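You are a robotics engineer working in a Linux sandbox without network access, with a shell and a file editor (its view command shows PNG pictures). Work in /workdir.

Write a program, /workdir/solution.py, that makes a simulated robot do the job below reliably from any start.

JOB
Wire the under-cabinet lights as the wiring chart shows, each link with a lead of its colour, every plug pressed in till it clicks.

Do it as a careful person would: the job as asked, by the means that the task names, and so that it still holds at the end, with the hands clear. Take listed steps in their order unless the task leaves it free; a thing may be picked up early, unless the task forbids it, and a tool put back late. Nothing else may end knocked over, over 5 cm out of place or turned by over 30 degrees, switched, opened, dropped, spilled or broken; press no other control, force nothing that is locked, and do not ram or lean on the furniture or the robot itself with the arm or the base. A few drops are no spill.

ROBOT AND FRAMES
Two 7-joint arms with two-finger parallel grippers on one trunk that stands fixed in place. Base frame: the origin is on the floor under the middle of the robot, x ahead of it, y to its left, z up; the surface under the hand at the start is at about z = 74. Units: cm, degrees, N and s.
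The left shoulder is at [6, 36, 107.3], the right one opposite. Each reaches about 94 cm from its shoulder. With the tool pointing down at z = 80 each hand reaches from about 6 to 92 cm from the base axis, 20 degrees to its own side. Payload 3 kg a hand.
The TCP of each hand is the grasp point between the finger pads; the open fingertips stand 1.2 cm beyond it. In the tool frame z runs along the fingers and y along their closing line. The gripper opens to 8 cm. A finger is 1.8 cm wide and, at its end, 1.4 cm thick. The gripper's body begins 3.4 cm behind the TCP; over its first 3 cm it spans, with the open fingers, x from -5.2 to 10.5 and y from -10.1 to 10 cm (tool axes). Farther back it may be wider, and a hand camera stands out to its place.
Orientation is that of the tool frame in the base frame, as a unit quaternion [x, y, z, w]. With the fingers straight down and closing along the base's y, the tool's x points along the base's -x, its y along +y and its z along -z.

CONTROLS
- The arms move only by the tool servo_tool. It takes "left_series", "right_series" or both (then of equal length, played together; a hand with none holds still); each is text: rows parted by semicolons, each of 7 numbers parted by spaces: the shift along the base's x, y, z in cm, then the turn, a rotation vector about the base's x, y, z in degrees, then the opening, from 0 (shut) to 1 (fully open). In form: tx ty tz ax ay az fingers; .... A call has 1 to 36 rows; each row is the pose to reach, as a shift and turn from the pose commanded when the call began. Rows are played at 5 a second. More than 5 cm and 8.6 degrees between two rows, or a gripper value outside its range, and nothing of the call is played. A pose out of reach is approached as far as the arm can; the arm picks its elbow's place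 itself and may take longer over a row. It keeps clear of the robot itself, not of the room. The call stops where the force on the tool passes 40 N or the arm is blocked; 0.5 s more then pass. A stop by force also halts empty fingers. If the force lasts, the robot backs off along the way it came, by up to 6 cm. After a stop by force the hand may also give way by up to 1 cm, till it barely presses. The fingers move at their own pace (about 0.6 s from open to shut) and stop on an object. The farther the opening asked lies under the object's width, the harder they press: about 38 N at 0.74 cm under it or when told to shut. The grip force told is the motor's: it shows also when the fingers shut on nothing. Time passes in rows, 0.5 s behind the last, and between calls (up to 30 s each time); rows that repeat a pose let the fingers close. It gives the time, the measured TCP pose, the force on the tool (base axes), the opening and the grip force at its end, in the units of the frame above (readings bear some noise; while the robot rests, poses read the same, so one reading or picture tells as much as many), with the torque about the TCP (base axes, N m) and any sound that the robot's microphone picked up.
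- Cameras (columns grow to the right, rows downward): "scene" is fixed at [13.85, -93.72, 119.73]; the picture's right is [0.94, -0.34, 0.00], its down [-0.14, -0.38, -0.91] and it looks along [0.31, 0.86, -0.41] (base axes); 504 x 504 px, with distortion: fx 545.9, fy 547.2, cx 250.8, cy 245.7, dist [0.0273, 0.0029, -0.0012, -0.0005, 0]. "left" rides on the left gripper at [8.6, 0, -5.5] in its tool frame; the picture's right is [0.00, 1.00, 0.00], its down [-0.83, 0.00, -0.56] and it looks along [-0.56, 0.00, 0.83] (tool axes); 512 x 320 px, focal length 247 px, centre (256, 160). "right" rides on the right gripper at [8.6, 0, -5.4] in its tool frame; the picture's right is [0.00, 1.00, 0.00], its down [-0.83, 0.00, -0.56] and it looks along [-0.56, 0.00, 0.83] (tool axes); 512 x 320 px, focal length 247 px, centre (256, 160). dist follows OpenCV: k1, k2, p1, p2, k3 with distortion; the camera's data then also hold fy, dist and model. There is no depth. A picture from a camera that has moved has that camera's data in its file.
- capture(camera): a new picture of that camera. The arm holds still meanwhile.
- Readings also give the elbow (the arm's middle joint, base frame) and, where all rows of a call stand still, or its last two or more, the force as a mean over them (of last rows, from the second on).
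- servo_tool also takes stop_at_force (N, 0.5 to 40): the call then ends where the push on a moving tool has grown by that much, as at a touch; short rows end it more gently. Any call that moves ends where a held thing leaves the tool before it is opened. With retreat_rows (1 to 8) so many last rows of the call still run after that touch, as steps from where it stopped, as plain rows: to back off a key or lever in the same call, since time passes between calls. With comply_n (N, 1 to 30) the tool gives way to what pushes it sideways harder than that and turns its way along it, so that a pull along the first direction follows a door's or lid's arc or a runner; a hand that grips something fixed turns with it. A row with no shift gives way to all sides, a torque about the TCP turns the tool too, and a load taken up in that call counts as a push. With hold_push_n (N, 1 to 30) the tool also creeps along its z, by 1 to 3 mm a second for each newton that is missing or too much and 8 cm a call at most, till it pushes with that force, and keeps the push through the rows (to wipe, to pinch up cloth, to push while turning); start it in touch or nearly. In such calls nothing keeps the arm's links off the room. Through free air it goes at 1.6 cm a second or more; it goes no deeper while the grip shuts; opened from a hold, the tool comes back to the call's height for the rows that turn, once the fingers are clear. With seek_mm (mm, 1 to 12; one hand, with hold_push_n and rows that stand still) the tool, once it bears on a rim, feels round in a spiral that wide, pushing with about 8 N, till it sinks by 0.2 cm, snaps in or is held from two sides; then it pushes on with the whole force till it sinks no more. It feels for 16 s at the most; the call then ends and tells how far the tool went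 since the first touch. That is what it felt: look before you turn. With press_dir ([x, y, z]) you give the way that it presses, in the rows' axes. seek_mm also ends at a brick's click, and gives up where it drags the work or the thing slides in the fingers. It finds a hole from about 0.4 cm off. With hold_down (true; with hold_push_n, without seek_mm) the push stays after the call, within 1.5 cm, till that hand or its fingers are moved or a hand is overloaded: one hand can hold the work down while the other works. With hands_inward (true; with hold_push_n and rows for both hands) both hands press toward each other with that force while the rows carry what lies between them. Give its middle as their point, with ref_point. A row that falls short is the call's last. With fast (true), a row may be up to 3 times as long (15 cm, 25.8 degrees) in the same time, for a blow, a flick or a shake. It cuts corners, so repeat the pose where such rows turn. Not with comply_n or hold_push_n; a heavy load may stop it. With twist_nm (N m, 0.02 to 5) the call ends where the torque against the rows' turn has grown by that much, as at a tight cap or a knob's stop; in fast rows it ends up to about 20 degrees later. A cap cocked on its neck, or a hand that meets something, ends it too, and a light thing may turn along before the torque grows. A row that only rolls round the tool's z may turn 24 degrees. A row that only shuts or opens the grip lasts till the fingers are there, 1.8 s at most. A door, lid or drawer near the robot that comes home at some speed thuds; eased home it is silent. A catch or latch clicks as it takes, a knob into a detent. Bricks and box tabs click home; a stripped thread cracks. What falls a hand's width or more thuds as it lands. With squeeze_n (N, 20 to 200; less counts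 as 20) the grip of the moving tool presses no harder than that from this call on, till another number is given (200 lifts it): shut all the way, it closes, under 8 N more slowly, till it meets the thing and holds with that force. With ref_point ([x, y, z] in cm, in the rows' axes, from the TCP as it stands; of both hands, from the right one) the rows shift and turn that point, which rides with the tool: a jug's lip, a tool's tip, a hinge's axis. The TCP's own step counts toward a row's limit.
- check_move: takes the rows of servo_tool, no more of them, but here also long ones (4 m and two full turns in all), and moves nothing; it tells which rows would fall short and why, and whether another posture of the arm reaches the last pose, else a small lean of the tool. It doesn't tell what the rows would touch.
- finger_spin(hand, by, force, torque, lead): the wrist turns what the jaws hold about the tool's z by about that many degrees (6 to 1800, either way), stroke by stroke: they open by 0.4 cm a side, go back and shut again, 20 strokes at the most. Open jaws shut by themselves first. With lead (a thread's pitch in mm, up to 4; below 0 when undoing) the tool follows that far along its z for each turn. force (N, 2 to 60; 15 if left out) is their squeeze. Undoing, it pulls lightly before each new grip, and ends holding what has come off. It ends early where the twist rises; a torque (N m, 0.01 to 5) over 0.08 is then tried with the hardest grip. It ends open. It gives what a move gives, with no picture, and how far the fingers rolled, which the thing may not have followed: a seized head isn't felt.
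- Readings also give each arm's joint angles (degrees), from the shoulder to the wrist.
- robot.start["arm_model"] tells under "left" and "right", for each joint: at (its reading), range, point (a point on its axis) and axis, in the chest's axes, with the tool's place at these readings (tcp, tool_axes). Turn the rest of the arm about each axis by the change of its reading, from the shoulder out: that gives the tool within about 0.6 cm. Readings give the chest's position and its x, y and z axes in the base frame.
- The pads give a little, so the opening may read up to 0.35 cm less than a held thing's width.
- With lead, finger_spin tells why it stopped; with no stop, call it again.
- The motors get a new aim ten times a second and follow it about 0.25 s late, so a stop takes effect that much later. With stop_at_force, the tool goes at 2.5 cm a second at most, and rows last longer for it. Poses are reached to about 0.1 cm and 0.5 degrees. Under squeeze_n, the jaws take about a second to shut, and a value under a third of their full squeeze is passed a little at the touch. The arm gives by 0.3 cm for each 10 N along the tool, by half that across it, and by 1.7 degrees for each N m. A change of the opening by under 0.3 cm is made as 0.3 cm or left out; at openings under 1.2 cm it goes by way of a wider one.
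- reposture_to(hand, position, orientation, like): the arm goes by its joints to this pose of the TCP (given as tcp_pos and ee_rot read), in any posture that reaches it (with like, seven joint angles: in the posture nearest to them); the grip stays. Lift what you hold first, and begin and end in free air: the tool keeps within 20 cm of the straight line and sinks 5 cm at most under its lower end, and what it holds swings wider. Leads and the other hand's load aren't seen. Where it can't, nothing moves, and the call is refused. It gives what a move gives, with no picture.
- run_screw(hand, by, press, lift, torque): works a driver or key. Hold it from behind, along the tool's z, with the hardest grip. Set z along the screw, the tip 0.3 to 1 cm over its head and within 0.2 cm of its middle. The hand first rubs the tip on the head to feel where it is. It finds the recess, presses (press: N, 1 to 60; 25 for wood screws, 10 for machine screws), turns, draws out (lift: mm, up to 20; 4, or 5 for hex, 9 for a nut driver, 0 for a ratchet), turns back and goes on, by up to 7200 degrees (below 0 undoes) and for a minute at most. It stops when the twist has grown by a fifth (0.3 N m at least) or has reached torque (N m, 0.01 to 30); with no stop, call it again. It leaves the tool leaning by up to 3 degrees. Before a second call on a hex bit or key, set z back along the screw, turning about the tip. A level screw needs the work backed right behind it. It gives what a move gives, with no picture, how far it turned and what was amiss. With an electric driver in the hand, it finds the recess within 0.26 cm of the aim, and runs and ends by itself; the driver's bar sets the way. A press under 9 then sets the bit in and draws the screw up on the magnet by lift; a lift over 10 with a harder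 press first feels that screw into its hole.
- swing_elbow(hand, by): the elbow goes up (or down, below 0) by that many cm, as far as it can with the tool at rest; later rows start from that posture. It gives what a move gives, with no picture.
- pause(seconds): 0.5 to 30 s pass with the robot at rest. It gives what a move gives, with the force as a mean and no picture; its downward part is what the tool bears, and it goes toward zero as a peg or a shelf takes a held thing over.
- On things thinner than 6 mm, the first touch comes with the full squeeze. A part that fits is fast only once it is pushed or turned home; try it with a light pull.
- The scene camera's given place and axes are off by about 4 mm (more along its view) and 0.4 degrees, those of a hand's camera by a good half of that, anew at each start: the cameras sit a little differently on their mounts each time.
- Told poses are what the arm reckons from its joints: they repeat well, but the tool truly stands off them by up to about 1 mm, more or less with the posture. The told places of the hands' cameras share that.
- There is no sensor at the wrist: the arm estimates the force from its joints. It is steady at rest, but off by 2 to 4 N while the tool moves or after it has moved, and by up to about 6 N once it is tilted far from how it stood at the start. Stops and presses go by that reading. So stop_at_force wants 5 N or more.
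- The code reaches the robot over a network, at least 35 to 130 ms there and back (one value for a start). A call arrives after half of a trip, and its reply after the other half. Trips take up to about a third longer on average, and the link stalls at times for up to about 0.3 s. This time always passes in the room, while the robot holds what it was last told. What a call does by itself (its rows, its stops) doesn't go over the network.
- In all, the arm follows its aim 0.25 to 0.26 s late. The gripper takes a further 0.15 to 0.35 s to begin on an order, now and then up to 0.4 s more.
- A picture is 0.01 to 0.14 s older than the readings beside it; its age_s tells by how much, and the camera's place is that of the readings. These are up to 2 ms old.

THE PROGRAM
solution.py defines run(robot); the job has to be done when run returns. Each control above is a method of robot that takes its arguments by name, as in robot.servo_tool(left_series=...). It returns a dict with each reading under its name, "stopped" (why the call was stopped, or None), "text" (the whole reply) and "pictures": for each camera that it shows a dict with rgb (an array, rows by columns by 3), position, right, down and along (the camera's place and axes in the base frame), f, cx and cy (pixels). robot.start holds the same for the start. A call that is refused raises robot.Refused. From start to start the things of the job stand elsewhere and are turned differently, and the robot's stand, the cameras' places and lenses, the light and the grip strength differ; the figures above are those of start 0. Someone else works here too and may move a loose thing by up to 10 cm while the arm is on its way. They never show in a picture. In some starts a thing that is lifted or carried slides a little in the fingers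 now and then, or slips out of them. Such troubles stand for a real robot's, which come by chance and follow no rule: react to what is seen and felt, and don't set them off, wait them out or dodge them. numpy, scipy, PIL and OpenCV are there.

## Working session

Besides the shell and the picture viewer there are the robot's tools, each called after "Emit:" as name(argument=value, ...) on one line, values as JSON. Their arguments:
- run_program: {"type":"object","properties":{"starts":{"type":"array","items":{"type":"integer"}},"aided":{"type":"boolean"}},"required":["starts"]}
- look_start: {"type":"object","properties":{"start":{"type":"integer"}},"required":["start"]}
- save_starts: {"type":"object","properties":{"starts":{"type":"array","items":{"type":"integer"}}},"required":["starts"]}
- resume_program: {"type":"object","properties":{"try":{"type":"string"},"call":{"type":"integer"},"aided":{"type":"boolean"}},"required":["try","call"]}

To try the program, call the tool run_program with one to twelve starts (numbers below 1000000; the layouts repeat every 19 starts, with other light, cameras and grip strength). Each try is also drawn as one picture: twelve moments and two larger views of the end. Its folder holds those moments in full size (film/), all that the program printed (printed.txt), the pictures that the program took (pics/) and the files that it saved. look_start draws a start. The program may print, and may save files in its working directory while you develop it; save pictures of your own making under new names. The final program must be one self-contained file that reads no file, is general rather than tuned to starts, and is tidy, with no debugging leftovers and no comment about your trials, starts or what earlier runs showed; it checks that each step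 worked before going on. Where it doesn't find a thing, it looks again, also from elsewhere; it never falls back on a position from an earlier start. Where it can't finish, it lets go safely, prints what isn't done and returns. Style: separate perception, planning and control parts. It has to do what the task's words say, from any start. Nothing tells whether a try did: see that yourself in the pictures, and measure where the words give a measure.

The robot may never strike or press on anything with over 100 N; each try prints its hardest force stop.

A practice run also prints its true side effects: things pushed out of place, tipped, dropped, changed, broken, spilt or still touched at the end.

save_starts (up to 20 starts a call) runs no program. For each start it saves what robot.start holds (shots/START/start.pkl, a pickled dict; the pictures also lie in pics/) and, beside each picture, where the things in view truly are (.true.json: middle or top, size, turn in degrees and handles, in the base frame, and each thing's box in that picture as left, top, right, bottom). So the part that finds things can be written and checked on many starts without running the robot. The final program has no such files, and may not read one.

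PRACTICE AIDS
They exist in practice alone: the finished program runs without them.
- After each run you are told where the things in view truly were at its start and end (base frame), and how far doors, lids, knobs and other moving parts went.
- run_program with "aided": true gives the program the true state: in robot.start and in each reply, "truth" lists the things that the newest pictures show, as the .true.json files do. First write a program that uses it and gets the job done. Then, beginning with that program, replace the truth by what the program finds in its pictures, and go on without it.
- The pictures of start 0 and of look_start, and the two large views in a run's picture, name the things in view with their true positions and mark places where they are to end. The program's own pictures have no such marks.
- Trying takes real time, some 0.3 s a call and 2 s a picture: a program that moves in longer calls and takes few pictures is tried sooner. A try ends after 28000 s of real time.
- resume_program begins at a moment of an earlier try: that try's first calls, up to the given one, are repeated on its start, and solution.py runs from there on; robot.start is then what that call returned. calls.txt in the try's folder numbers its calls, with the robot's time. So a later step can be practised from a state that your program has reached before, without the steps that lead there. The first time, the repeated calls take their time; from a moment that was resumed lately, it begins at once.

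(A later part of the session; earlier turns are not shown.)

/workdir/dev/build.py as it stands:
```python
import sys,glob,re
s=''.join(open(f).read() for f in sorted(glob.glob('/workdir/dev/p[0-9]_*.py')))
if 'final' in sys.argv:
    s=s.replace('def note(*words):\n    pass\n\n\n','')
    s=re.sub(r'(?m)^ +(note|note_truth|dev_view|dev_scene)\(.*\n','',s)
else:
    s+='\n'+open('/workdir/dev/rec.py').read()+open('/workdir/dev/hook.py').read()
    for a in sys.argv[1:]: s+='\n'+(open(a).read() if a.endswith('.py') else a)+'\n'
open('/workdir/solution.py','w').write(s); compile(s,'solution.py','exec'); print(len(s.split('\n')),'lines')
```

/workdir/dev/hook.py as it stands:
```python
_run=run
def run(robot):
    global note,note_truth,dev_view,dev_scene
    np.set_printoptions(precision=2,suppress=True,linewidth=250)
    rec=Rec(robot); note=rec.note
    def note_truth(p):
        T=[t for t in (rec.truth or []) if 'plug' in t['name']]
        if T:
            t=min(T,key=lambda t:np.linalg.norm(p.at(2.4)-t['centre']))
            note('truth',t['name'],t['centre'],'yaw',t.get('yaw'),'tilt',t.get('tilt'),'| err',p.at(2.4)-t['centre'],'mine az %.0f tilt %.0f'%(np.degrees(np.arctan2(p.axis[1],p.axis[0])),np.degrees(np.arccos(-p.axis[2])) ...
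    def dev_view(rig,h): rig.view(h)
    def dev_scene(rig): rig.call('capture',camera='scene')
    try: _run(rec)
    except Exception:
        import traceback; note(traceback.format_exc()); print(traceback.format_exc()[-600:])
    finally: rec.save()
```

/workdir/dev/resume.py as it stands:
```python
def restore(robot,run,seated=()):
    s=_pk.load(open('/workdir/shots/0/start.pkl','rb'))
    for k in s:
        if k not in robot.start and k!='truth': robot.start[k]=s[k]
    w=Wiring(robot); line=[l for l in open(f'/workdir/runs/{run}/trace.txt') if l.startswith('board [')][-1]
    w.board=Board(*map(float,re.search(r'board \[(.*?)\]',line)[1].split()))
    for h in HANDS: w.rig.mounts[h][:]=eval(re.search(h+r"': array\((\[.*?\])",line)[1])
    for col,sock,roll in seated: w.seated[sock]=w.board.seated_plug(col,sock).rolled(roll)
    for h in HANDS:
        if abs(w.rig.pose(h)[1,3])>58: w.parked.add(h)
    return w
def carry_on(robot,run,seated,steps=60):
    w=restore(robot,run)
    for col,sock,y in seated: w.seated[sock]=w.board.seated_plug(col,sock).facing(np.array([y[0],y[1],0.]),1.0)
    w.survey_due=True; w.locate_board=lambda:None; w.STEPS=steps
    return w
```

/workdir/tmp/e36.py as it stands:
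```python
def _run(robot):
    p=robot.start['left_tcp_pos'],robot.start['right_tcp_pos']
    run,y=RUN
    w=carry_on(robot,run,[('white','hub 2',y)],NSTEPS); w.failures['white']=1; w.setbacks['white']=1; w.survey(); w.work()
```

```bash
cd /workdir && mkdir -p dev/old/v051 && cp dev/p*.py dev/old/v051/ && cat dev/p1_percept.py
```

```text
# ======================================================================================================
# Perception
# ======================================================================================================

def ramp(values, low, high):
    return np.clip((values - low) / (high - low), 0.0, 1.0)


WOOD = np.array([0.19, 0.28])       # the table's redness and yellowness in neutral light


class View:
    """A picture of a hand's camera. `mount` corrects the camera's place (cm) and axes (degrees)."""

    def __init__(self, picture, hand, tool_pose, width, mount):
        self.hand, self.mount, self.tool_pose, self.width = hand, mount, tool_pose, width
        self.told_origin = np.array(picture["position"], float)
        self.told_axes = np.array([picture["right"], picture["down"], picture["along"]], float).T
        self.focal, self.centre = picture["f"], np.array([picture["cx"], picture["cy"]])
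        self.rgb = np.asarray(picture["rgb"])
        self.shape = self.rgb.shape[:2]
        self.free = ~self.cover([to_outer(tool_pose, box_corners(*box)) for box in finger_boxes(width)], 11)
        self.features = self._features()
        self.maps = {}

    def _features(self):
        """Brightness, redness and yellowness as logarithms, each less that of the wooden table."""
        log = np.log(cv2.GaussianBlur(self.rgb.astype(np.float32), (0, 0), 0.6) + 10)
        features = np.dstack([log.mean(2), log[..., 0] - log[..., 1], log[..., 1] - log[..., 2]])
        samples = features[self.free][::7]
        wood = np.r_[np.median(samples[:, 0]), WOOD]
        for reach in (0.12, 0.07, 0.05):
            near = samples[np.linalg.norm(samples[:, 1:] - wood[1:], axis=1) < reach]
            wood = np.median(near, axis=0) if len(near) > 200 else wood
        return (features - wood).astype(np.float32)

    def camera(self, mount=None):
        mount = self.mount if mount is None else mount
        axes = self.told_axes @ Rotation.from_rotvec(mount[3:], degrees=True).as_matrix()
        return self.told_origin + self.told_axes @ mount[:3], axes

    def project(self, points, camera=None):
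        """Pixel indices (column, row) of points, and their depths."""
        origin, axes = camera or self.camera()
        local = (np.asarray(points) - origin) @ axes
        depth = np.maximum(local[..., 2], 0.5)
        return self.centre - 0.5 + self.focal * local[..., :2] / depth[..., None], depth

    def cover(self, solids, margin):
        """The pixels that convex solids, given by their corners, cover."""
        mask = np.zeros(self.shape, np.uint8)
        for corners in solids:
            pixels, depth = self.project(corners)
            if depth.max() > 0.5:
                cv2.fillConvexPoly(mask, cv2.convexHull(np.round(pixels).astype(np.int32)), 1)
        return cv2.dilate(mask, np.ones((margin, margin), np.uint8)) > 0

    def sample(self, image, points, usable=None):
        """Values of an image at points, and whether each could be seen."""
        pixels, _ = self.project(points)
        column, row = np.round(pixels[..., 0]).astype(int), np.round(pixels[..., 1]).astype(int)
        inside = (column >= 0) & (column < self.shape[1]) & (row >= 0) & (row < self.shape[0])
        column, row = np.where(inside, column, 0), np.where(inside, row, 0)
        return image[row, column], inside & (self.free if usable is None else usable)[row, column]

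    def colour_map(self, colour, board):
        """How much each pixel looks like a lead of this colour, and the pixels where that tells something."""
        if colour not in self.maps:
            light, red, yellow = np.moveaxis(self.features, 2, 0)
            grey = -self.features[..., 1:] @ WOOD / (WOOD @ WOOD)
            neutral = ramp(-grey, -2.2, -1.7) * ramp(-red, -0.1, 0.0)
            likeness = {
                "red": ramp(red, 0.15, 0.55) * ramp(-yellow, -0.25, -0.05),
                "blue": ramp(grey, 1.15, 2.7),
                "white": ramp(grey, 0.25, 0.75) * neutral * ramp(light, -0.25, 0.1),
                "black": neutral * np.maximum(ramp(grey, 0.2, 0.7) * ramp(-light, -0.2, 0.1), ramp(-light, 0.6, 1.0)),
            }[colour]
            alike = {"white": ("light", "mixed"), "black": ("dark", "mixed")}.get(colour, ())
            solids = [to_outer(board.pose, box_corners((box[0], box[2], PLATE[4]), (box[1], box[3], box[4])))
                      for box, shade in DEVICES if shade in alike]
            self.maps[colour] = likeness.astype(np.float32), self.free & ~self.cover(solids, 5)
        return self.maps[colour]


# ---------------------------------------------------------------------------------------- the board

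def board_pattern():
    """Points of the board with the weights that their brightness and yellowness get in a match."""
    points, weights = [], []
    for (x0, x1, y0, y1, top), shade in DEVICES[:-1]:
        if shade != "mixed":
            for x, y in itertools.product((x0 + 0.7, x1 - 0.7), np.linspace(y0 + 0.6, y1 - 0.6, 6)):
                points.append((x, y, top))
                weights.append((1.0 if shade == "light" else -2.5, -1.0))
    for y in np.linspace(-39, 39, 30):
        points += [(0.4, y, PLATE[4]), (8.7, y, PLATE[4]), (-1.2, y, 0.0)]
        weights += [(0.0, 2.0), (0.0, 1.0), (0.0, -1.0)]
    for x, y in itertools.product((2.0, 4.0), (23.6, 10.0, -11.3, -25.1, 39.0, -38.5)):
        points.append((x, y, PLATE[4]))
        weights.append((0.0, 3.0))
    return np.array(points), np.array(weights)


def find_board(views):
    """The board's rough pose, by matching its pattern of light, dark and orange parts; None if not seen."""
    cell, pad = 0.4, 115
    points, weights = board_pattern()
    xs, ys = np.arange(30, 85, cell), np.arange(-40, 40, cell)
    wide = np.meshgrid(xs[0] + cell * np.arange(-pad, len(xs) + pad),
                       ys[0] + cell * np.arange(-pad, len(ys) + pad), indexing="ij")
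    layers = {}
    for height in np.unique(points[:, 2]):
        grid = np.dstack([*wide, np.full_like(wide[0], TABLE_Z + height)])
        total, count = 0.0, 0.0
        for view in views:
            values, seen = view.sample(view.features[..., ::2], grid)
            total, count = total + np.clip(values, -0.6, 0.6) * seen[..., None], count + seen[..., None]
        layers[height] = total / np.maximum(count, 1)
    best = (0.0, None)
    for yaw in np.arange(-20, 20.1, 0.8):
        match = np.zeros((len(xs), len(ys)))
        cells = pad + np.round(points @ turn("z", yaw).T / cell).astype(int)
        for (i, j, _), height, weight in zip(cells, points[:, 2], weights):
            match += layers[height][i:i + len(xs), j:j + len(ys)] @ weight
        i, j = np.unravel_index(match.argmax(), match.shape)
        best = max(best, (match[i, j], (xs[i], ys[j], TABLE_Z, yaw)), key=lambda item: item[0])
    return Board(*best[1]) if best[0] > 0.12 * np.abs(weights).sum() else None


HOLE_CELL = 0.05
HOLE_GRID = np.dstack([*np.mgrid[-70:71, -70:71] * HOLE_CELL, np.zeros((141, 141))])


def hole_map(view, guess):
    """How much each point of a level grid around a guessed socket looks like its dark hole; None if not in view."""
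    pixels, depth = view.project(guess + HOLE_GRID)
    if depth[70, 70] > 42 or not view.sample(view.free, guess + HOLE_GRID[55:86:5, 55:86:5])[1].all():
        return None
    pixels = pixels.astype(np.float32)
    patch = cv2.remap(np.exp(view.features[..., 0]), pixels[..., 0], pixels[..., 1], cv2.INTER_CUBIC,
                      borderMode=cv2.BORDER_REPLICATE)
    surround = cv2.morphologyEx(patch, cv2.MORPH_CLOSE, cv2.getStructuringElement(cv2.MORPH_ELLIPSE, (25, 25)))
    return cv2.GaussianBlur(1 - patch / surround, (0, 0), 3.0)


def find_hole(view, guess, reach):
    """The pixel of a socket's hole near a guessed point, or None."""
    dark, distance = hole_map(view, guess), np.linalg.norm(HOLE_GRID, axis=2)
    if dark is None:
        return None
    peak = np.unravel_index(np.where(distance < reach, dark, -1).argmax(), dark.shape)
    if dark[peak] < 0.2 or distance[peak] > reach - 2 * HOLE_CELL:
        return None
    mass = np.maximum(dark - 0.6 * dark[peak], 0) * (np.linalg.norm(HOLE_GRID - HOLE_GRID[peak], axis=2) < 0.5)
    return view.project(guess + np.tensordot(mass, HOLE_GRID, 2) / mass.sum())[0]


def align_board(board, views):
    """The pose near a rough one at which all sockets together best meet dark holes; print beside them does not."""
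    maps = {name: [hole_map(view, board.socket(name)) for view in views] for name in PLAIN_SOCKETS}
    maps = {name: cv2.GaussianBlur(np.mean([dark for dark in darks if dark is not None] or [HOLE_GRID[..., 2]], axis=0),
                                   (0, 0), 2.0) for name, darks in maps.items()}
    best = (-1.0, board)
    for yaw in np.arange(-3.5, 3.6, 0.25):
        turned = Board(*board.place + [0, 0, 0, yaw])
        match = sum(ndimage.shift(dark, (board.socket(name) - turned.socket(name))[:2] / HOLE_CELL, order=0)
                    for name, dark in maps.items())
        peak = np.unravel_index(match.argmax(), match.shape)
        best = max(best, (match[peak], Board(*turned.place + np.r_[HOLE_GRID[peak], 0])), key=lambda item: item[0])
    return best[1]


def refine_board(board, views, mounts):
    """Fit the board's pose and the cameras' mounts to the holes seen. None, where they do not bear the fit out."""
    spread = np.array([5, 5, 0.03, 5] + 2 * [0.15, 0.15, 0.15, 0.2, 0.2, 0.2])
    prior = np.r_[board.place[:2], TABLE_Z, board.place[3], np.zeros(12)]
    for mount in mounts.values():
        mount[:] = 0.0
    board = align_board(board, views)
    for reach in (0.8, 0.6):
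        holes = [(view, name, find_hole(view, board.socket(name), reach)) for view in views for name in PLAIN_SOCKETS]
        holes = [hole for hole in holes if hole[2] is not None]
        if len(holes) < 8:
            return None

        def misfit(values):
            trial, mount = Board(*values[:4]), dict(zip(HANDS, values[4:].reshape(2, 6)))
            return np.array([view.project(trial.socket(name), view.camera(mount[view.hand]))[0] - pixel
                             for view, name, pixel in holes]) / 0.8

        fit = least_squares(lambda values: np.r_[misfit(values).ravel(), (values - prior) / spread],
                            np.r_[board.place, mounts["left"], mounts["right"]], loss="soft_l1", x_scale=spread)
        board = Board(*fit.x[:4])
        mounts["left"][:], mounts["right"][:] = fit.x[4:].reshape(2, 6)
    agreeing = [name for (_, name, _), error in zip(holes, misfit(fit.x)) if np.linalg.norm(error) < 2.5]
    in_view = sum(hole_map(view, board.socket(name)) is not None for view in views for name in PLAIN_SOCKETS)
    note("board", board.place, len(agreeing), in_view, mounts)
    return board if len(set(agreeing)) >= 6 and len(agreeing) > 0.7 * in_view else None


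# ---------------------------------------------------------------------------------------- the plugs

# Probes around a plug's outline: (back from the tip, sideways), in groups with a weight each.
PROBES = (
    (0.75, [(back, side) for back in (1.4, 2.3, 3.2) for side in (-0.4, 0.0, 0.4)]),
    (0.25, [(back, 0.0) for back in (4.0, 4.5, 5.0, 5.5)]),
    (-0.45, [(back, side) for back in (1.5, 2.3, 3.1) for side in (-1.2, 1.2)]),
    (-0.30, [(0.3, -0.6), (0.3, 0.6), (-0.5, 0.0), (-0.9, 0.0)]),
    (-0.25, [(back, side) for back in (4.6, 5.2) for side in (-0.75, 0.75)]),
)


def plug_scores(views, board, colour, centres, axes):
    """How well plugs at these poses agree with the pictures, up to 1, and from how many views they are seen."""
    total, count = 0.0, 0.0
    for view in views:
        likeness, usable = view.colour_map(colour, board)
        sideways = unit(np.cross(axes, centres - view.camera()[0]))
        score, share = 0.0, None
        for weight, probes in PROBES:
            back, side = np.array(probes).T[..., None]
            points = centres[..., None, :] + (BODY_MIDDLE - back) * axes[..., None, :] + side * sideways[..., None, :]
            values, seen = view.sample(likeness, points, usable)
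            score = score + weight * ((values * seen).sum(-1) + 0.02) / (seen.sum(-1) + 0.06)
            share = seen.mean(-1) ** 2 if share is None else share
        total, count = total + score * share, count + share
    return total / np.maximum(count, 0.8), count


def ring(radius, back):
    angles = np.arange(8) * np.pi / 4
    return np.c_[radius * np.cos(angles), radius * np.sin(angles), np.full(8, -back)]


# A plug's parts in its own frame: the corners of a convex core, and how far the part stands out around it.
BODY_PART = (box_corners((-0.45, -0.45, -BODY_END + 0.2), (0.45, 0.45, -PIN_END - 0.2)), BODY_HALF - 0.45)
RELIEF_PART = (np.r_[ring(0.42, BODY_END), ring(0.27, RELIEF_END)], 0.0)
PIN_PART = (np.array([(0.0, 0.0, -0.25), (0.0, 0.0, -PIN_END)]), 0.3)


def outline_distance(view, camera, pixels, frame, part):
    """Signed distance (pixels) from the outline of a plug's part."""
    corners, depth = view.project(to_outer(frame, part[0]), camera)
    corners = corners[cv2.convexHull(corners.astype(np.float32), returnPoints=False)[:, 0]]
    edges, offsets = np.roll(corners, -1, axis=0) - corners, pixels[:, None] - corners
    share = np.clip((offsets * edges).sum(-1) / np.maximum((edges ** 2).sum(-1), 1e-9), 0, 1)
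    distance = np.sqrt(((offsets - share[..., None] * edges) ** 2).sum(-1).min(1))
    inside = (edges[:, 0] * offsets[..., 1] - edges[:, 1] * offsets[..., 0] > 0).all(1)
    return np.where(inside, -distance, distance) - part[1] * view.focal / depth.mean()


def coloured_distance(view, camera, pixels, frame):
    return np.minimum(*(outline_distance(view, camera, pixels, frame, part) for part in (BODY_PART, RELIEF_PART)))


def outline_patch(view, board, colour, frame, band):
    """The telling pixels within a band (cm) of a plug's outline, with their likeness to its colour."""
    likeness, usable = view.colour_map(colour, board)
    (middle, end), depth = view.project(to_outer(frame, [(0, 0, -BODY_MIDDLE), (0, 0, -RELIEF_END + 0.3)]))
    scale, camera = view.focal / depth[0], view.camera()
    span = np.arange(-int(3.2 * scale), int(3.2 * scale) + 1, 1 + int(scale // 18))
    pixels = np.dstack(np.meshgrid(span + int(middle[0]), span + int(middle[1]))).reshape(-1, 2)
    pixels = pixels[((pixels >= 0) & (pixels < view.shape[::-1])).all(1)]
    distance = coloured_distance(view, camera, pixels, frame)
    on_pin = (outline_distance(view, camera, pixels, frame, PIN_PART) < 0.1 * scale) & (distance > -0.1 * scale)
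    on_cord = (pixels - end) @ (end - middle) > 0
    pixels = pixels[(np.abs(distance) < band * scale) & ~on_pin & ~on_cord & usable[pixels[:, 1], pixels[:, 0]]]
    return view, camera, pixels, likeness[pixels[:, 1], pixels[:, 0]]


def refine_plug(views, board, plug, lying):
    """Fit a plug's outline to the pictures; a lying plug is kept flat on the table."""
    if lying:
        plug = plug.with_pose(np.r_[plug.centre[:2], board.place[2] + BODY_HALF], unit(plug.axis * [1, 1, 0]), 0.0)
    free = np.array([1, 1, not lying, not lying, 1, not lying])
    spread = np.array([1.5, 1.5, 1.5, 0.6, 0.6, 2.0, 0.15])

    def moved(values):
        moves = values[:6] * free
        axis = unit(plug.axis + moves[3:5] @ np.array(across(plug.axis)))
        return plug.with_pose(plug.centre + moves[:3], axis, np.degrees(moves[5]))

    def misfit(values):
        frame = moved(values).frame()
        return np.concatenate([values / spread] + [
            0.5 - 0.5 * np.tanh((coloured_distance(view, camera, pixels, frame) - values[6]) / softness) - likeness
            for view, camera, pixels, likeness in patches])

    for band, softness in ((0.8, 2.5), (0.5, 1.5), (0.35, 1.2)):
        patches = [outline_patch(view, board, plug.colour, plug.frame(), band) for view in views]
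        patches = [patch for patch in patches if len(patch[2]) > 30]
        if not patches:
            return Plug(plug.colour, plug.centre, plug.axis, score=0.0)
        starts = [np.array([0, 0, 0, 0, 0, roll, 0]) + 1e-3 for roll in np.radians([0, -15, 15, -30, 30, 45])]
        start = min(starts, key=lambda values: (misfit(values) ** 2).sum())
        plug = moved(least_squares(misfit, start, x_scale=0.1 * spread, max_nfev=10, ftol=1e-3).x)
    plug.score = float(plug_scores(views, board, plug.colour, plug.centre, plug.axis)[0])
    return plug


def confirm_plug(views, board, plug):
    """A plug fitted anew to more pictures; unchanged where the fit strays, as onto a like plug behind it."""
    fitted = refine_plug(views, board, plug, plug.lying)
    before = float(plug_scores(views, board, plug.colour, plug.centre, plug.axis)[0])
    return fitted if fitted.score > before - 0.05 else plug


def sphere_directions(count):
    k = np.arange(count) + 0.5
    height, angle = 1 - 2 * k / count, k * np.pi * (3 - np.sqrt(5))
    return np.c_[np.sqrt(1 - height ** 2)[:, None] * np.c_[np.cos(angle), np.sin(angle)], height]


def find_plugs(views, board, colour, low, high, lying):
    """The plugs of a colour within a box, best first. With `lying`, only those flat on the table."""
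    cell = 0.3
    heights = [board.place[2] + BODY_HALF] if lying else np.arange(low[2], high[2], cell)
    grid = np.stack(np.meshgrid(np.arange(low[0], high[0], cell), np.arange(low[1], high[1], cell), heights,
                                indexing="ij"), -1).astype(np.float32)
    total, count = 0.0, 0.0
    for view in views:
        likeness, usable = view.colour_map(colour, board)
        scale = view.focal / np.linalg.norm(view.camera()[0] - (np.add(low, high) / 2))
        blobs = cv2.GaussianBlur(likeness, (0, 0), 0.36 * scale) - 0.6 * cv2.GaussianBlur(likeness, (0, 0), 1.5 * scale)
        values, seen = view.sample(blobs, grid, usable)
        total, count = total + values * seen, count + seen
    least_views = 1 if lying else 2
    thickness = total / np.maximum(count, 1) * (count >= least_views) + 0.01 * count
    peaks = (thickness == ndimage.maximum_filter(thickness, 5)) & (thickness > 0.4)
    if lying:
        angles = np.radians(np.arange(0, 360, 10))
        axes = np.c_[np.cos(angles), np.sin(angles), np.zeros_like(angles)]
    else:
        axes = sphere_directions(300)
    guesses = []
    for peak in grid[peaks][np.argsort(-thickness[peaks])[:60]]:
        centres = peak + np.multiply.outer([-0.8, -0.4, 0.0, 0.4, 0.8], axes)
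        scores, _ = plug_scores(views, board, colour, centres, np.broadcast_to(axes, centres.shape))
        i, j = np.unravel_index(scores.argmax(), scores.shape)
        guesses.append(Plug(colour, centres[i, j], axes[j], score=scores[i, j]))
    plugs, random = [], np.random.default_rng(0)
    level = np.array([1, 1, not lying])
    for plug in sorted(guesses, key=lambda plug: -plug.score)[:24]:
        for spread in (0.3, 0.15):
            centres = plug.centre + np.r_[[np.zeros(3)], random.normal(0, spread, (200, 3)) * level]
            axes = unit(plug.axis + np.r_[[np.zeros(3)], random.normal(0, 0.4 * spread, (200, 3)) * level])
            scores, seen_from = plug_scores(views, board, colour, centres, axes)
            best = np.argsort(-scores)[:6]
            plug = Plug(colour, centres[best].mean(0), unit(axes[best].mean(0)), score=scores[best].mean())
        if plug.score > 0.55 and seen_from[best[0]] > least_views - 0.6:
            plugs.append(plug)
    return distinct(plugs)


def distinct(plugs):
    """The plugs, best first, without those that take up the room of a better one."""
    kept = []
    for plug in sorted(plugs, key=lambda plug: -plug.score):
        if all(np.linalg.norm(plug.centre - other.at([1.5, 2.3, 3.3, 4.5]), axis=1).min() > 1.1 for other in kept):
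            kept.append(plug)
    return kept


def trace_cord(views, board, plug):
    """Points 1 cm apart along the cord that leaves a plug: the smooth run that best agrees with the pictures."""
    maps = [(view, *view.colour_map(plug.colour, board)) for view in views]
    maps = [(view, cv2.GaussianBlur(likeness, (0, 0), 1.3) - 0.7 * cv2.GaussianBlur(likeness, (0, 0), 9.0), usable)
            for view, likeness, usable in maps]
    bends = np.concatenate([np.zeros((1, 2)), ring(0.15, 0)[:, :2], ring(0.32, 0)[:, :2], ring(0.55, 0)[:, :2]])
    runs, headings, scores = plug.at([RELIEF_END])[None], -plug.axis[None], np.zeros(1)
    for _ in range(20):
        headings = unit(headings[:, None] + bends @ np.stack(across(headings), 1)).reshape(-1, 3)
        runs = np.repeat(runs, len(bends), axis=0)
        headings[:, 2] = np.maximum(headings[:, 2], board.place[2] + CORD_RADIUS - runs[:, -1, 2])
        headings = unit(headings)
        points = runs[:, -1] + headings
        values, seen = np.array([view.sample(ridges, points, usable) for view, ridges, usable in maps]).swapaxes(0, 1)
        scores = ((scores[:, None] - 0.5 * (bends ** 2).sum(1)).ravel() - 0.01 * (points[:, 2] - board.place[2])
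                  + (values * seen).sum(0) / (seen.sum(0) + 0.5))
        order = np.argsort(-scores)[:6000]
        _, firsts = np.unique(np.round(np.c_[points, headings][order] / 0.3), axis=0, return_index=True)
        kept = order[np.sort(firsts)[:600]]
        runs, headings, scores = np.concatenate([runs, points[:, None]], 1)[kept], headings[kept], scores[kept]
    return runs[0]


def is_missing(views, board, plug):
    """Whether the pictures show that a plug is not at its place."""
    values = []
    for view in views:
        likeness, usable = view.colour_map(plug.colour, board)
        sideways = unit(np.cross(plug.axis, plug.centre - view.camera()[0]))
        points = plug.at(np.arange(1.6, RELIEF_END, 0.3))[:, None] + np.multiply.outer([-0.25, 0.0, 0.25], sideways)
        samples, seen = view.sample(likeness, points, usable)
        values += list(samples.max(1)[seen.all(1)])
    return len(values) >= 5 and np.mean(values) < 0.55


def credit(plug):
    """How far a plug that was found is to be believed; high in the air it is more likely a bend of a cord."""
    return plug.score - 0.02 * (plug.centre[2] - TABLE_Z)


def leads_to(cord, seated):
    return np.linalg.norm(cord - seated.at(RELIEF_END), axis=1).min() < 5.5


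def hangs_on(plug, cord, seated):
    """Whether a plug belongs to a seated one: its cord rises toward that one, or was traced to it."""
    return (plug.axis[2] < -0.2 and np.linalg.norm(plug.at(RELIEF_END + 8) - seated.at(RELIEF_END)) < 15
            or plug.score > 0.8 and leads_to(cord, seated))


def oddness(one, other):
    """How unlike the two ends of a lead at rest, side by side and parallel, two plugs are."""
    return (abs(one.gap(other) - PLUG_SPACING) + abs((other.centre - one.centre) @ one.axis)
            + 4 * np.linalg.norm(other.axis - one.axis))


def pair_up(plugs):
    """The pairs of plugs that look like the two ends of one lead."""
    pairs = [pair for pair in itertools.combinations(plugs, 2) if pair[0].colour == pair[1].colour]
    leads = []
    for pair in sorted(pairs, key=lambda pair: oddness(*pair) - 6 * (pair[0].score + pair[1].score)):
        if oddness(*pair) < 6 and not any(plug in lead for lead in leads for plug in pair):
            leads.append(pair)
    return leads
```

```bash
cd /workdir && grep -n "STOP\|SETBACK\|=====" runs/050_start119/trace.txt | grep -v "changed by as much" | cut -c1-220; echo; grep -n "STOP\|SETBACK\|=====" runs/050_start147/trace.txt | grep -v "changed by as much" | cut -c1-220
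```

```text
32:===== ('white', 'hub 2', 'range IN') 0
57:  42 servo_tool {'left_series': '3 rows', 'hold_push_n': 25, 'seek_mm': 6, 'press_dir': [0, 0, -1]} t=80/107 [58.21, -5.8, 80.61] w 1.24 F [-0.6, -2.2, 0.8] q [-30, 84, 68, 110, -127, 34, 53] STOP stopped in row 3 (le
74:===== ('white', 'hub 2', 'range IN') 0
128:===== ('white', 'hub 1', 'sink IN') 0
150:  92 servo_tool {'left_series': '3 rows', 'hold_push_n': 25, 'seek_mm': 6, 'press_dir': [0, 0, -1]} t=227/371 [59.26, -1.38, 80.57] w 1.24 F [-0.3, -0.5, 1.2] q [-23, 63, 55, 106, -12, 32, -87] STOP stopped in row 3 
167:===== ('white', 'hub 1', 'sink IN') 0
202:  123 servo_tool {'right_series': '3 rows', 'hold_push_n': 12, 'seek_mm': 6, 'press_dir': [0, 0, -1]} t=308/506 [66.1, 3.07, 80.62] w 1.24 F [-0.3, 1.4, 3.6] q [-97, -66, 130, 100, 45, 16, 29] STOP stopped in row 3 (
205:  124 servo_tool {'right_series': '28 rows', 'stop_at_force': 32} t=314/530 [65.9, 3.18, 79.25] w 1.24 F [-3.7, -0.8, 4.2] q [-97, -67, 130, 99, 46, 16, 30] STOP stopped in row 28 (right hand): the force on the tool 
222:===== ('white', 'hub 3', 'nook IN') 0
251:  149 servo_tool {'left_series': '3 rows', 'hold_push_n': 25, 'seek_mm': 6, 'press_dir': [0, 0, -1]} t=385/652 [58.27, -11.59, 80.6] w 1.24 F [-3.2, 0.9, 0.9] q [66, 64, -16, 69, -44, 76, -52] STOP stopped in row 3 (
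274:===== ('white', 'hub 3', 'nook IN') 0
336:===== ('red', 'dimmer OUT', 'hub IN') 0
367:  211 servo_tool {'right_series': '3 rows', 'hold_push_n': 25, 'seek_mm': 6, 'press_dir': [0, 0, -1]} t=557/891 [58.27, 10.63, 80.66] w 1.24 F [-1.0, -0.1, 5.8] q [59, 62, -7, 68, -51, 80, -51] STOP stopped in row 3 
384:===== ('red', 'dimmer OUT', 'hub IN') 0
418:  241 servo_tool {'right_series': '3 rows', 'hold_push_n': 25, 'seek_mm': 6, 'press_dir': [0, 0, -1]} t=623/973 [57.9, 1.99, 80.53] w 1.24 F [-0.2, 0.1, 3.9] q [-74, -78, 122, 115, 58, 5, 36] STOP stopped in row 3 (r
441:===== ('black', 'driver OUT', 'dimmer IN') 0
476:  266 servo_tool {'right_series': '29 rows', 'stop_at_force': 34} t=705/1096 [58.56, 22.96, 80.32] w 1.3 F [-0.3, -1.1, 0.8] q [32, 59, 16, 89, -24, -6, 0] STOP stopped in row 28 (right hand): the force on the tool p
493:===== ('black', 'driver OUT', 'dimmer IN') 0
529:  298 servo_tool {'right_series': '3 rows', 'hold_push_n': 25, 'seek_mm': 6, 'press_dir': [0, 0, -1]} t=788/1197 [57.9, 16.31, 80.6] w 1.21 F [-0.2, 1.9, 4.3] q [46, 53, 11, 95, -119, 65, -34] STOP stopped in row 3 (
546:===== ('blue', 'corner IN', 'range OUT') 0
562:  319 servo_tool {'left_series': '3 rows', 'hold_push_n': 25, 'seek_mm': 6, 'press_dir': [0, 0, -1]} t=846/1271 [58.35, -32.24, 79.97] w 1.24 F [0.1, 0.2, 2.8] q [42, 71, 15, 64, -18, 5, -1] STOP stopped in row 3 (le
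573:===== ('blue', 'corner IN', 'range OUT') 0
602:  350 servo_tool {'right_series': '3 rows', 'hold_push_n': 25, 'seek_mm': 6, 'press_dir': [0, 0, -1]} t=916/1357 [66.4, -37.78, 79.95] w 1.24 F [0.0, 1.5, 2.8] q [38, 54, -54, 117, 110, 81, -139] STOP stopped in row 

32:===== ('white', 'hub 2', 'range IN') 0
59:  44 servo_tool {'left_series': '3 rows', 'hold_push_n': 25, 'seek_mm': 6, 'press_dir': [0, 0, -1]} t=90/129 [53.22, -12.52, 80.62] w 1.23 F [2.7, -2.8, 1.8] q [-86, -76, 127, 76, -5, 68, -68] STOP stopped in row 3 (l
76:===== ('white', 'hub 2', 'range IN') 0
110:  74 servo_tool {'left_series': '3 rows', 'hold_push_n': 12, 'seek_mm': 6, 'press_dir': [0, 0, -1]} t=167/259 [61.1, -16.02, 80.44] w 1.26 F [2.2, -2.0, 1.6] q [-85, -81, 118, 86, 61, 31, 25] STOP stopped in row 3 (l
130:===== ('white', 'hub 1', 'sink IN') 0
152:  94 servo_tool {'left_series': '3 rows', 'hold_push_n': 25, 'seek_mm': 6, 'press_dir': [0, 0, -1]} t=226/363 [54.23, -6.54, 80.48] w 1.26 F [-0.9, 2.3, 4.9] q [-22, 69, 59, 110, -29, 27, -71] STOP stopped in row 3 (
169:===== ('white', 'hub 1', 'sink IN') 0
203:  124 servo_tool {'left_series': '3 rows', 'hold_push_n': 12, 'seek_mm': 6, 'press_dir': [0, 0, -1]} t=298/464 [61.57, -1.26, 80.29] w 1.26 F [0.9, -0.5, 1.6] q [-93, -66, 117, 109, 113, 59, -102] STOP stopped in row
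220:===== ('white', 'hub 3', 'nook IN') 0
245:  146 servo_tool {'right_series': '3 rows', 'hold_push_n': 25, 'seek_mm': 6, 'press_dir': [0, 0, -1]} t=370/571 [53.89, -16.72, 80.75] w 1.23 F [0.6, 2.7, -1.0] q [60, 48, -55, 130, 105, 90, 27] STOP stopped in row 3
266:===== ('white', 'hub 3', 'nook IN') 0
301:  177 servo_tool {'left_series': '3 rows', 'hold_push_n': 25, 'seek_mm': 6, 'press_dir': [0, 0, -1]} t=450/700 [52.68, -24.24, 80.0] w 1.23 F [2.2, -1.8, 0.9] q [-81, -73, 127, 88, 11, 20, 71] STOP stopped in row 3 (
318:===== ('red', 'dimmer OUT', 'hub IN') 0
347:  202 servo_tool {'right_series': '3 rows', 'hold_push_n': 25, 'seek_mm': 6, 'press_dir': [0, 0, -1]} t=515/794 [53.24, 5.53, 80.87] w 1.23 F [-0.8, 0.5, 2.2] q [-85, -63, 132, 96, -16, 57, -60] STOP stopped in row 3
364:===== ('red', 'dimmer OUT', 'hub IN') 0
399:  233 servo_tool {'left_series': '3 rows', 'hold_push_n': 25, 'seek_mm': 6, 'press_dir': [0, 0, -1]} t=593/895 [52.81, -3.07, 80.79] w 1.26 F [4.3, -3.7, 2.8] q [105, 65, -58, 130, -1, -16, 80] STOP stopped in row 3 
412:  237 servo_tool {'left_series': '29 rows', 'stop_at_force': 34} t=604/911 [53.17, -3.18, 79.87] w 1.26 F [2.6, -2.9, 0.6] q [103, 65, -57, 128, -1, -13, 79] STOP stopped in row 23 (left hand): the force on the tool 
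435:===== ('black', 'driver OUT', 'dimmer IN') 0
460:  258 servo_tool {'right_series': '3 rows', 'hold_push_n': 25, 'seek_mm': 6, 'press_dir': [0, 0, -1]} t=664/990 [53.17, 17.72, 80.89] w 1.26 F [1.2, 2.4, 0.6] q [7, 58, 42, 97, -118, 16, 83] STOP stopped in row 3 (ri
477:===== ('black', 'driver OUT', 'dimmer IN') 0
511:  288 servo_tool {'right_series': '3 rows', 'hold_push_n': 25, 'seek_mm': 6, 'press_dir': [0, 0, -1]} t=735/1096 [53.42, 11.46, 80.88] w 1.26 F [1.2, 1.9, 1.8] q [98, 59, -51, 108, -5, 22, 92] STOP stopped in row 3 (
537:===== ('blue', 'corner IN', 'range OUT') 0
553:  313 servo_tool {'left_series': '3 rows', 'hold_push_n': 25, 'seek_mm': 6, 'press_dir': [0, 0, -1]} t=814/1238 [53.55, -37.4, 80.0] w 1.26 F [-1.3, 0.1, 3.2] q [48, 75, 14, 56, -20, 8, 7] STOP stopped in row 3 (left
564:===== ('blue', 'corner IN', 'range OUT') 0
593:  344 servo_tool {'right_series': '3 rows', 'hold_push_n': 25, 'seek_mm': 6, 'press_dir': [0, 0, -1]} t=883/1341 [61.36, -42.85, 79.81] w 1.26 F [0.4, 0.0, 2.1] q [33, 53, -56, 123, 106, 86, -146] STOP stopped in row
```

```bash
cd /workdir && sed -n 460,492p runs/050_start119/trace.txt | cut -c1-420; echo; sed -n 399,430p runs/050_start147/trace.txt | cut -c1-420;  sed -n 202,221p runs/050_start119/trace.txt | cut -c1-420; grep -h "force on the tool passed" runs/0[3-5]*/trace.txt | grep -o "passed its limit at [0-9]* N" | sort | uniq -c
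```

```text
    near [53.0, 23.5, 85.4] yaw 151.0 tilt 1 in tool [-0.21 -0.11  1.27]
  259 servo_tool {'right_series': '4 rows'} t=673/1036 [58.48, 22.64, 83.71] w 1.24 F [-2.0, 0.1, 1.7] q [30, 54, 18, 92, -24, -2, 1] 
    near [59.0, 23.5, 82.9] yaw 151.0 tilt 1 in tool [-0.24 -0.02  1.27]
  260 capture right #44
    near [59.0, 23.5, 82.9] yaw 151.0 tilt 1 in tool [-0.24 -0.02  1.27]
  261 servo_tool {'right_series': '3 rows', 'hold_push_n': 25, 'seek_mm': 6, 'press_dir': [0, 0, -1]} t=692/1077 [58.43, 22.64, 81.3] w 1.24 F [1.0, 7.2, 8.0] q [31, 57, 16, 91, -24, -6, 1]  the right tool went since the first touch: [0.03, -0.04, -0.4]
    near [58.9, 23.5, 80.7] yaw 149.0 tilt 1 in tool [-0.34  0.03  1.1 ]
seek [ 0.01 -0.04  0.36] turned 2.0 w 1.24 True False
  262 servo_tool {'right_series': '4 rows'} t=694/1080 [58.42, 22.64, 81.29] w 2.23 F [-0.7, 0.2, 0.9] q [31, 57, 16, 91, -23, -6, 1] 
    near [58.9, 23.4, 80.7] yaw 150.0 tilt 1 in tool [-0.28 -0.03  1.04]
  263 servo_tool {'right_series': '3 rows', 'stop_at_force': 12} t=695/1081 [58.42, 22.39, 81.13] w 2.23 F [-0.2, -0.3, 0.4] q [31, 57, 17, 90, -24, -3, 0] 
    near [58.9, 23.4, 80.7] yaw 150.0 tilt 1 in tool [-0.59  0.09  1.04]
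  264 servo_tool {'right_series': '4 rows', 'stop_at_force': 12} t=697/1082 [58.52, 22.89, 81.76] w 2.23 F [0.1, -0.2, 0.4] q [31, 57, 17, 90, -24, -3, 0] 
    near [58.9, 23.4, 80.7] yaw 150.0 tilt 1 in tool [ 0.2  -0.07  1.22]
  265 servo_tool {'right_series': '4 rows'} t=698/1084 [58.5, 22.81, 81.69] w 1.24 F [0.5, -2.2, 1.0] q [31, 57, 17, 90, -24, -3, 0] 
    near [58.9, 23.5, 80.7] yaw 150.0 tilt 1 in tool [ 0.02 -0.    1.27]
  266 servo_tool {'right_series': '29 rows', 'stop_at_force': 34} t=705/1096 [58.56, 22.96, 80.32] w 1.3 F [-0.3, -1.1, 0.8] q [32, 59, 16, 89, -24, -6, 0] STOP stopped in row 28 (right hand): the force on the tool passed its limit at 46 N (the readings are from after the stop); the commanded pose is now the measured one heard: snap
    near [58.9, 23.5, 80.2] yaw 150.0 tilt 0 in tool [-0.4  -0.02  0.51]
regrip [ 0.07  0.15 -1.37] 9
  267 servo_tool {'right_series': '4 rows'} t=706/1098 [58.56, 22.96, 80.32] w 2.2 F [-0.3, -0.1, 1.1] q [32, 59, 16, 89, -24, -6, 0] 
    near [58.9, 23.5, 80.2] yaw 150.0 tilt 0 in tool [-0.4  -0.02  0.51]
  268 servo_tool {'right_series': '5 rows', 'stop_at_force': 12} t=708/1099 [58.49, 22.87, 81.25] w 2.2 F [-0.8, -0.2, -0.4] q [31, 57, 17, 90, -24, -4, 0] 
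    near [58.9, 23.5, 80.2] yaw 150.0 tilt 0 in tool [ 0.11 -0.04  1.29]
  269 servo_tool {'right_series': '4 rows'} t=710/1101 [58.47, 22.88, 81.26] w 1.24 F [-1.6, 1.4, 2.7] q [31, 57, 17, 90, -24, -4, 0] 
    near [58.9, 23.5, 80.2] yaw 150.0 tilt 0 in tool [ 0.11 -0.06  1.3 ]
  270 servo_tool {'right_series': '29 rows', 'stop_at_force': 22} t=713/1106 [58.5, 22.88, 81.24] w 1.24 F [-1.0, 1.6, 0.7] q [31, 57, 17, 90, -24, -4, 0] STOP stopped in row 13 (right hand): the force on the tool changed by as much as was asked; the commanded pose now lies on the row's line, as far along as the tool got
    near [58.9, 23.5, 80.2] yaw 150.0 tilt 0 in tool [ 0.11 -0.04  1.27]
regrip [0.01 0.07 0.  ] 9
  271 servo_tool {'right_series': '4 rows'} t=715/1107 [58.49, 22.77, 81.24] w 2.23 F [-1.1, 0.8, -0.9] q [31, 57, 17, 90, -24, -4, 0] 
    near [58.9, 23.5, 80.2] yaw 150.0 tilt 0 in tool [0.03 0.01 1.33]
  272 servo_tool {'right_series': '5 rows', 'stop_at_force': 12} t=718/1111 [55.79, 18.08, 83.74] w 2.23 F [-0.3, -0.2, 1.0] q [28, 47, 16, 106, -24, -10, 1] 
  273 servo_tool {'right_series': '13 rows', 'stop_at_force': 12} t=726/1119 [55.8, 18.03, 100.98] w 2.23 F [-1.6, -0.2, 0.3] q [13, 30, 35, 110, -20, 7, -2] 
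  274 servo_tool {'right_series': '3 rows'} t=727/1120 [55.77, 18.06, 105.96] w 2.23 F [-0.1, -0.5, 0.6] q [9, 26, 40, 108, -17, 13, -4] 

  233 servo_tool {'left_series': '3 rows', 'hold_push_n': 25, 'seek_mm': 6, 'press_dir': [0, 0, -1]} t=593/895 [52.81, -3.07, 80.79] w 1.26 F [4.3, -3.7, 2.8] q [105, 65, -58, 130, -1, -16, 80] STOP stopped in row 3 (left hand): it sank and bears again, or is held from two sides; the commanded pose is now the measured one the left tool went since the first touch: [-0.19, 0.1, -0.3]
    near [53.7, -3.1, 80.3] yaw 90.0 tilt 6 in tool [-0.16 -0.01  1.  ]
    near [53.9, -7.4, 79.8] yaw -20.0 tilt 0 in tool [ 0.23 -4.28  1.59]
seek [-0.06  0.13  0.27] turned 3.0 w 1.26 True False
  234 servo_tool {'left_series': '4 rows'} t=595/898 [52.81, -3.07, 80.79] w 2.24 F [2.7, -3.0, 2.8] q [105, 65, -58, 130, -1, -16, 80] 
    near [53.7, -3.1, 80.3] yaw 89.0 tilt 5 in tool [-0.16 -0.01  1.  ]
    near [53.9, -7.4, 79.8] yaw -20.0 tilt 0 in tool [ 0.23 -4.28  1.59]
  235 servo_tool {'left_series': '3 rows', 'stop_at_force': 12} t=596/899 [53.02, -3.21, 81.29] w 2.24 F [2.6, -1.9, -0.6] q [104, 62, -58, 130, -3, -12, 78] 
    near [53.7, -3.1, 80.3] yaw 89.0 tilt 5 in tool [0.32 0.11 1.16]
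    near [53.9, -7.4, 79.8] yaw -20.0 tilt 0 in tool [ 0.56 -4.19  1.64]
  236 servo_tool {'left_series': '4 rows'} t=598/902 [53.02, -3.22, 81.29] w 1.23 F [2.7, -2.0, -0.1] q [104, 62, -58, 130, -3, -12, 78] 
    near [53.7, -3.2, 80.3] yaw 89.0 tilt 4 in tool [0.32 0.02 1.16]
    near [53.9, -7.4, 79.8] yaw -20.0 tilt 0 in tool [ 0.56 -4.18  1.64]
  237 servo_tool {'left_series': '29 rows', 'stop_at_force': 34} t=604/911 [53.17, -3.18, 79.87] w 1.26 F [2.6, -2.9, 0.6] q [103, 65, -57, 128, -1, -13, 79] STOP stopped in row 23 (left hand): the force on the tool passed its limit at 45 N (the readings are from after the stop); the commanded pose is now the measured one heard: snap
    near [53.9, -3.2, 79.8] yaw 90.0 tilt 0 in tool [-0.41 -0.03  0.61]
    near [53.9, -7.4, 79.8] yaw -20.0 tilt 0 in tool [-0.39 -4.23  0.58]
regrip [ 0.15  0.02 -1.4 ] 8
  238 servo_tool {'left_series': '4 rows'} t=605/913 [53.17, -3.18, 79.87] w 2.27 F [1.9, -2.5, 1.7] q [103, 65, -57, 128, -1, -13, 79] 
    near [53.9, -3.2, 79.8] yaw 90.0 tilt 0 in tool [-0.41 -0.02  0.61]
    near [53.9, -7.4, 79.8] yaw -20.0 tilt 0 in tool [-0.39 -4.22  0.59]
  239 servo_tool {'left_series': '5 rows', 'stop_at_force': 12} t=607/914 [53.01, -3.17, 80.76] w 2.27 F [3.0, -2.7, -0.9] q [103, 63, -57, 130, -2, -13, 78] 
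    near [53.9, -3.2, 79.8] yaw 90.0 tilt 0 in tool [ 0.16 -0.03  1.3 ]
    near [53.9, -7.4, 79.8] yaw -20.0 tilt 0 in tool [ 0.17 -4.23  1.31]
  240 servo_tool {'left_series': '4 rows'} t=609/916 [53.01, -3.17, 80.76] w 1.23 F [3.0, -2.7, -0.7] q [103, 63, -57, 129, -2, -13, 78] 
    near [53.9, -3.2, 79.8] yaw 90.0 tilt 0 in tool [ 0.16 -0.03  1.3 ]
    near [53.9, -7.4, 79.8] yaw -20.0 tilt 0 in tool [ 0.17 -4.23  1.31]
  241 servo_tool {'left_series': '28 rows', 'stop_at_force': 22} t=611/920 [53.0, -3.18, 80.74] w 1.23 F [2.4, -2.6, -0.3] q [104, 63, -57, 130, -1, -13, 78] STOP stopped in row 10 (left hand): the force on the tool changed by as much as was asked; the commanded pose now lies on the row's line, as far along as the tool got
    near [53.9, -3.2, 79.8] yaw 90.0 tilt 0 in tool [ 0.15 -0.01  1.29]
    near [53.9, -7.4, 79.8] yaw -20.0 tilt 0 in tool [ 0.18 -4.21  1.31]
regrip [-0.02  0.02 -0.08] 8
  242 servo_tool {'left_series': '4 rows'} t=613/922 [53.01, -3.19, 80.76] w 2.24 F [2.3, -2.3, -0.7] q [103, 63, -57, 129, -2, -12, 77] 
    near [53.9, -3.2, 79.8] yaw 90.0 tilt 0 in tool [ 0.16 -0.01  1.3 ]
  123 servo_tool {'right_series': '3 rows', 'hold_push_n': 12, 'seek_mm': 6, 'press_dir': [0, 0, -1]} t=308/506 [66.1, 3.07, 80.62] w 1.24 F [-0.3, 1.4, 3.6] q [-97, -66, 130, 100, 45, 16, 29] STOP stopped in row 3 (right hand): it sank and bears again, or is held from two sides; the commanded pose is now the measured one the right tool went since the first touch: [-0.28, -0.05, -0.22]
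    near [67.1, 2.9, 79.8] yaw 81.0 tilt 5 in tool [-0.36 -0.    1.25]
seek [ 0.14 -0.1   0.68] turned 1.2 w 1.24 True False
  124 servo_tool {'right_series': '28 rows', 'stop_at_force': 32} t=314/530 [65.9, 3.18, 79.25] w 1.24 F [-3.7, -0.8, 4.2] q [-97, -67, 130, 99, 46, 16, 30] STOP stopped in row 28 (right hand): the force on the tool passed its limit at 61 N (the readings are from after the stop); the commanded pose is now the measured one heard: snap
    near [66.9, 3.0, 79.2] yaw 80.0 tilt 0 in tool [-0.81 -0.    0.62]
righted [-0.06  0.01 -0.69] True
  125 servo_tool {'right_series': '4 rows'} t=316/538 [65.9, 3.18, 79.28] w 2.26 F [-1.0, -0.5, 2.7] q [-97, -67, 130, 99, 46, 16, 30] 
    near [66.9, 3.0, 79.2] yaw 80.0 tilt 0 in tool [-0.79 -0.    0.64]
  126 servo_tool {'right_series': '5 rows', 'stop_at_force': 12} t=318/542 [66.11, 3.21, 80.16] w 2.26 F [-0.5, 0.3, 1.8] q [-97, -66, 130, 99, 46, 17, 30] 
    near [66.9, 3.0, 79.2] yaw 80.0 tilt 0 in tool [-0.13 -0.07  1.25]
  127 servo_tool {'right_series': '4 rows'} t=320/547 [66.11, 3.19, 80.16] w 1.24 F [-0.3, 0.1, 2.0] q [-97, -66, 130, 99, 46, 17, 30] 
    near [66.9, 3.0, 79.2] yaw 80.0 tilt 1 in tool [-0.12 -0.05  1.25]
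  128 servo_tool {'right_series': '28 rows', 'stop_at_force': 22} t=323/556 [66.12, 3.18, 80.16] w 1.24 F [-1.8, 0.1, 3.3] q [-97, -66, 130, 99, 46, 17, 30] STOP stopped in row 11 (right hand): the force on the tool changed by as much as was asked; the commanded pose now lies on the row's line, as far along as the tool got
    near [66.9, 3.0, 79.2] yaw 80.0 tilt 0 in tool [-0.12 -0.04  1.24]
regrip [ 0.01  0.04 -0.08] 4
  129 servo_tool {'right_series': '4 rows'} t=324/561 [66.12, 3.18, 80.17] w 2.23 F [-0.9, 0.4, 2.2] q [-97, -66, 130, 99, 46, 17, 30] 
    near [66.9, 3.0, 79.2] yaw 80.0 tilt 0 in tool [-0.11 -0.04  1.25]
  130 servo_tool {'right_series': '5 rows', 'stop_at_force': 12} t=327/568 [61.1, 4.03, 83.28] w 2.23 F [0.0, 0.6, 1.9] q [-88, -61, 126, 109, 46, 17, 31] 
  131 servo_tool {'right_series': '13 rows', 'stop_at_force': 12} t=335/574 [61.07, 4.01, 100.98] w 2.23 F [-0.4, 0.2, 2.2] q [-75, -50, 106, 111, 36, 33, 31] 
  132 servo_tool {'right_series': '3 rows'} t=337/575 [58.0, 4.03, 106.01] w 2.23 F [-2.3, 0.4, 2.0] q [-66, -47, 98, 114, 33, 38, 32] 
      7 passed its limit at 40 N
      3 passed its limit at 41 N
      1 passed its limit at 42 N
      1 passed its limit at 44 N
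      1 passed its limit at 45 N
      1 passed its limit at 46 N
      2 passed its limit at 49 N
      1 passed its limit at 56 N
      1 passed its limit at 58 N
      2 passed its limit at 60 N
      1 passed its limit at 61 N
      1 passed its limit at 62 N
```

```bash
cd /workdir && python dev/build.py dev/resume.py tmp/e36.py "RUN=('050_start150',(-0.77,-0.64));NSTEPS=3" && sed -n 200,208p runs/050_start150/calls.txt | cut -c1-200
```

```text
1844 lines
200 437.1 s servo_tool
201 438.9 s servo_tool
202 440.7 s servo_tool
203 443.6 s servo_tool
204 452.0 s servo_tool
205 453.1 s servo_tool
206 453.2 s capture
207 458.3 s reposture_to
208 458.4 s check_move
```

Emit:
resume_program(try="050_start150", call=205, aided=true)

```text
start 150: the program ran to its end; ended at 746 s after 143 calls; force stops 0; side effects: none; picture: runs/052_start150/film.png
truly, at the start (base frame, cm): black link lead middle [41.8, 37.4, 74.3]; black barrel plug middle [50.5, 37.5, 74.6], turned -105.0 degrees; black barrel plug middle [49.4, 33.1, 74.6], turned -105.0 degrees; red link lead middle [38.3, 22.7, 74.3]; red barrel plug middle [45.2, 28.0, 74.6], turned -67.0 degrees; red barrel plug middle [47.0, 23.9, 74.6], turned -67.0 degrees; white link lead middle [40.1, 13.4, 74.3]; white barrel plug middle [48.8, 13.9, 74.6], turned -101.0 degrees; white barrel plug middle [47.9, 9.5, 74.7], turned -101.0 degrees; white link lead middle [48.3, 10.1, 74.3]; white barrel plug middle [56.9, 8.4, 74.6], turned -115.0 degrees; white barrel plug middle [55.0, 4.4, 74.6], turned -115.0 degrees; white link lead middle [44.4, -29.6, 74.3]; white barrel plug middle [52.1, -25.6, 74.6], turned -78.0 degrees; white barrel plug middle [53.1, -30.0, 74.6], turned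 -77.0 degrees; blue link lead middle [39.7, -17.9, 74.3]
truly, at the end (base frame, cm): black link lead middle [41.8, 37.4, 74.3]; black barrel plug middle [50.5, 37.5, 74.6], turned -105.0 degrees; black barrel plug middle [49.4, 33.1, 74.6], turned -105.0 degrees; red link lead middle [38.3, 22.7, 74.3]; red barrel plug middle [45.2, 28.0, 74.6], turned -67.0 degrees; red barrel plug middle [47.0, 23.9, 74.6], turned -67.0 degrees; white link lead middle [59.5, 0.7, 79.7]; white barrel plug middle [59.1, -5.1, 74.9], turned 0.0 degrees; white barrel plug middle [63.9, 3.4, 79.8], turned -40.0 degrees; white link lead middle [48.3, 10.0, 74.3]; white barrel plug middle [56.7, 8.7, 74.6], turned -119.0 degrees; white barrel plug middle [55.1, 4.3, 74.6], turned -112.0 degrees; white link lead middle [44.4, -29.6, 74.3]; white barrel plug middle [52.1, -25.6, 74.6], turned -78.0 degrees; white barrel plug middle [53.1, -30.0, 74.6], turned -77.0 degrees; blue link lead middle [39.7, -17.9, 74.3]
Not done: the white link between hub 2 and range IN.
Not done: the white link between hub 1 and sink IN.
Not done: the white link between hub 3 and nook IN.
Not done: the red link between dimmer OUT and hub IN.
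Not done: the black link between driver OUT and dimmer IN.
Not done: the blue link between corner IN and range OUT.
```

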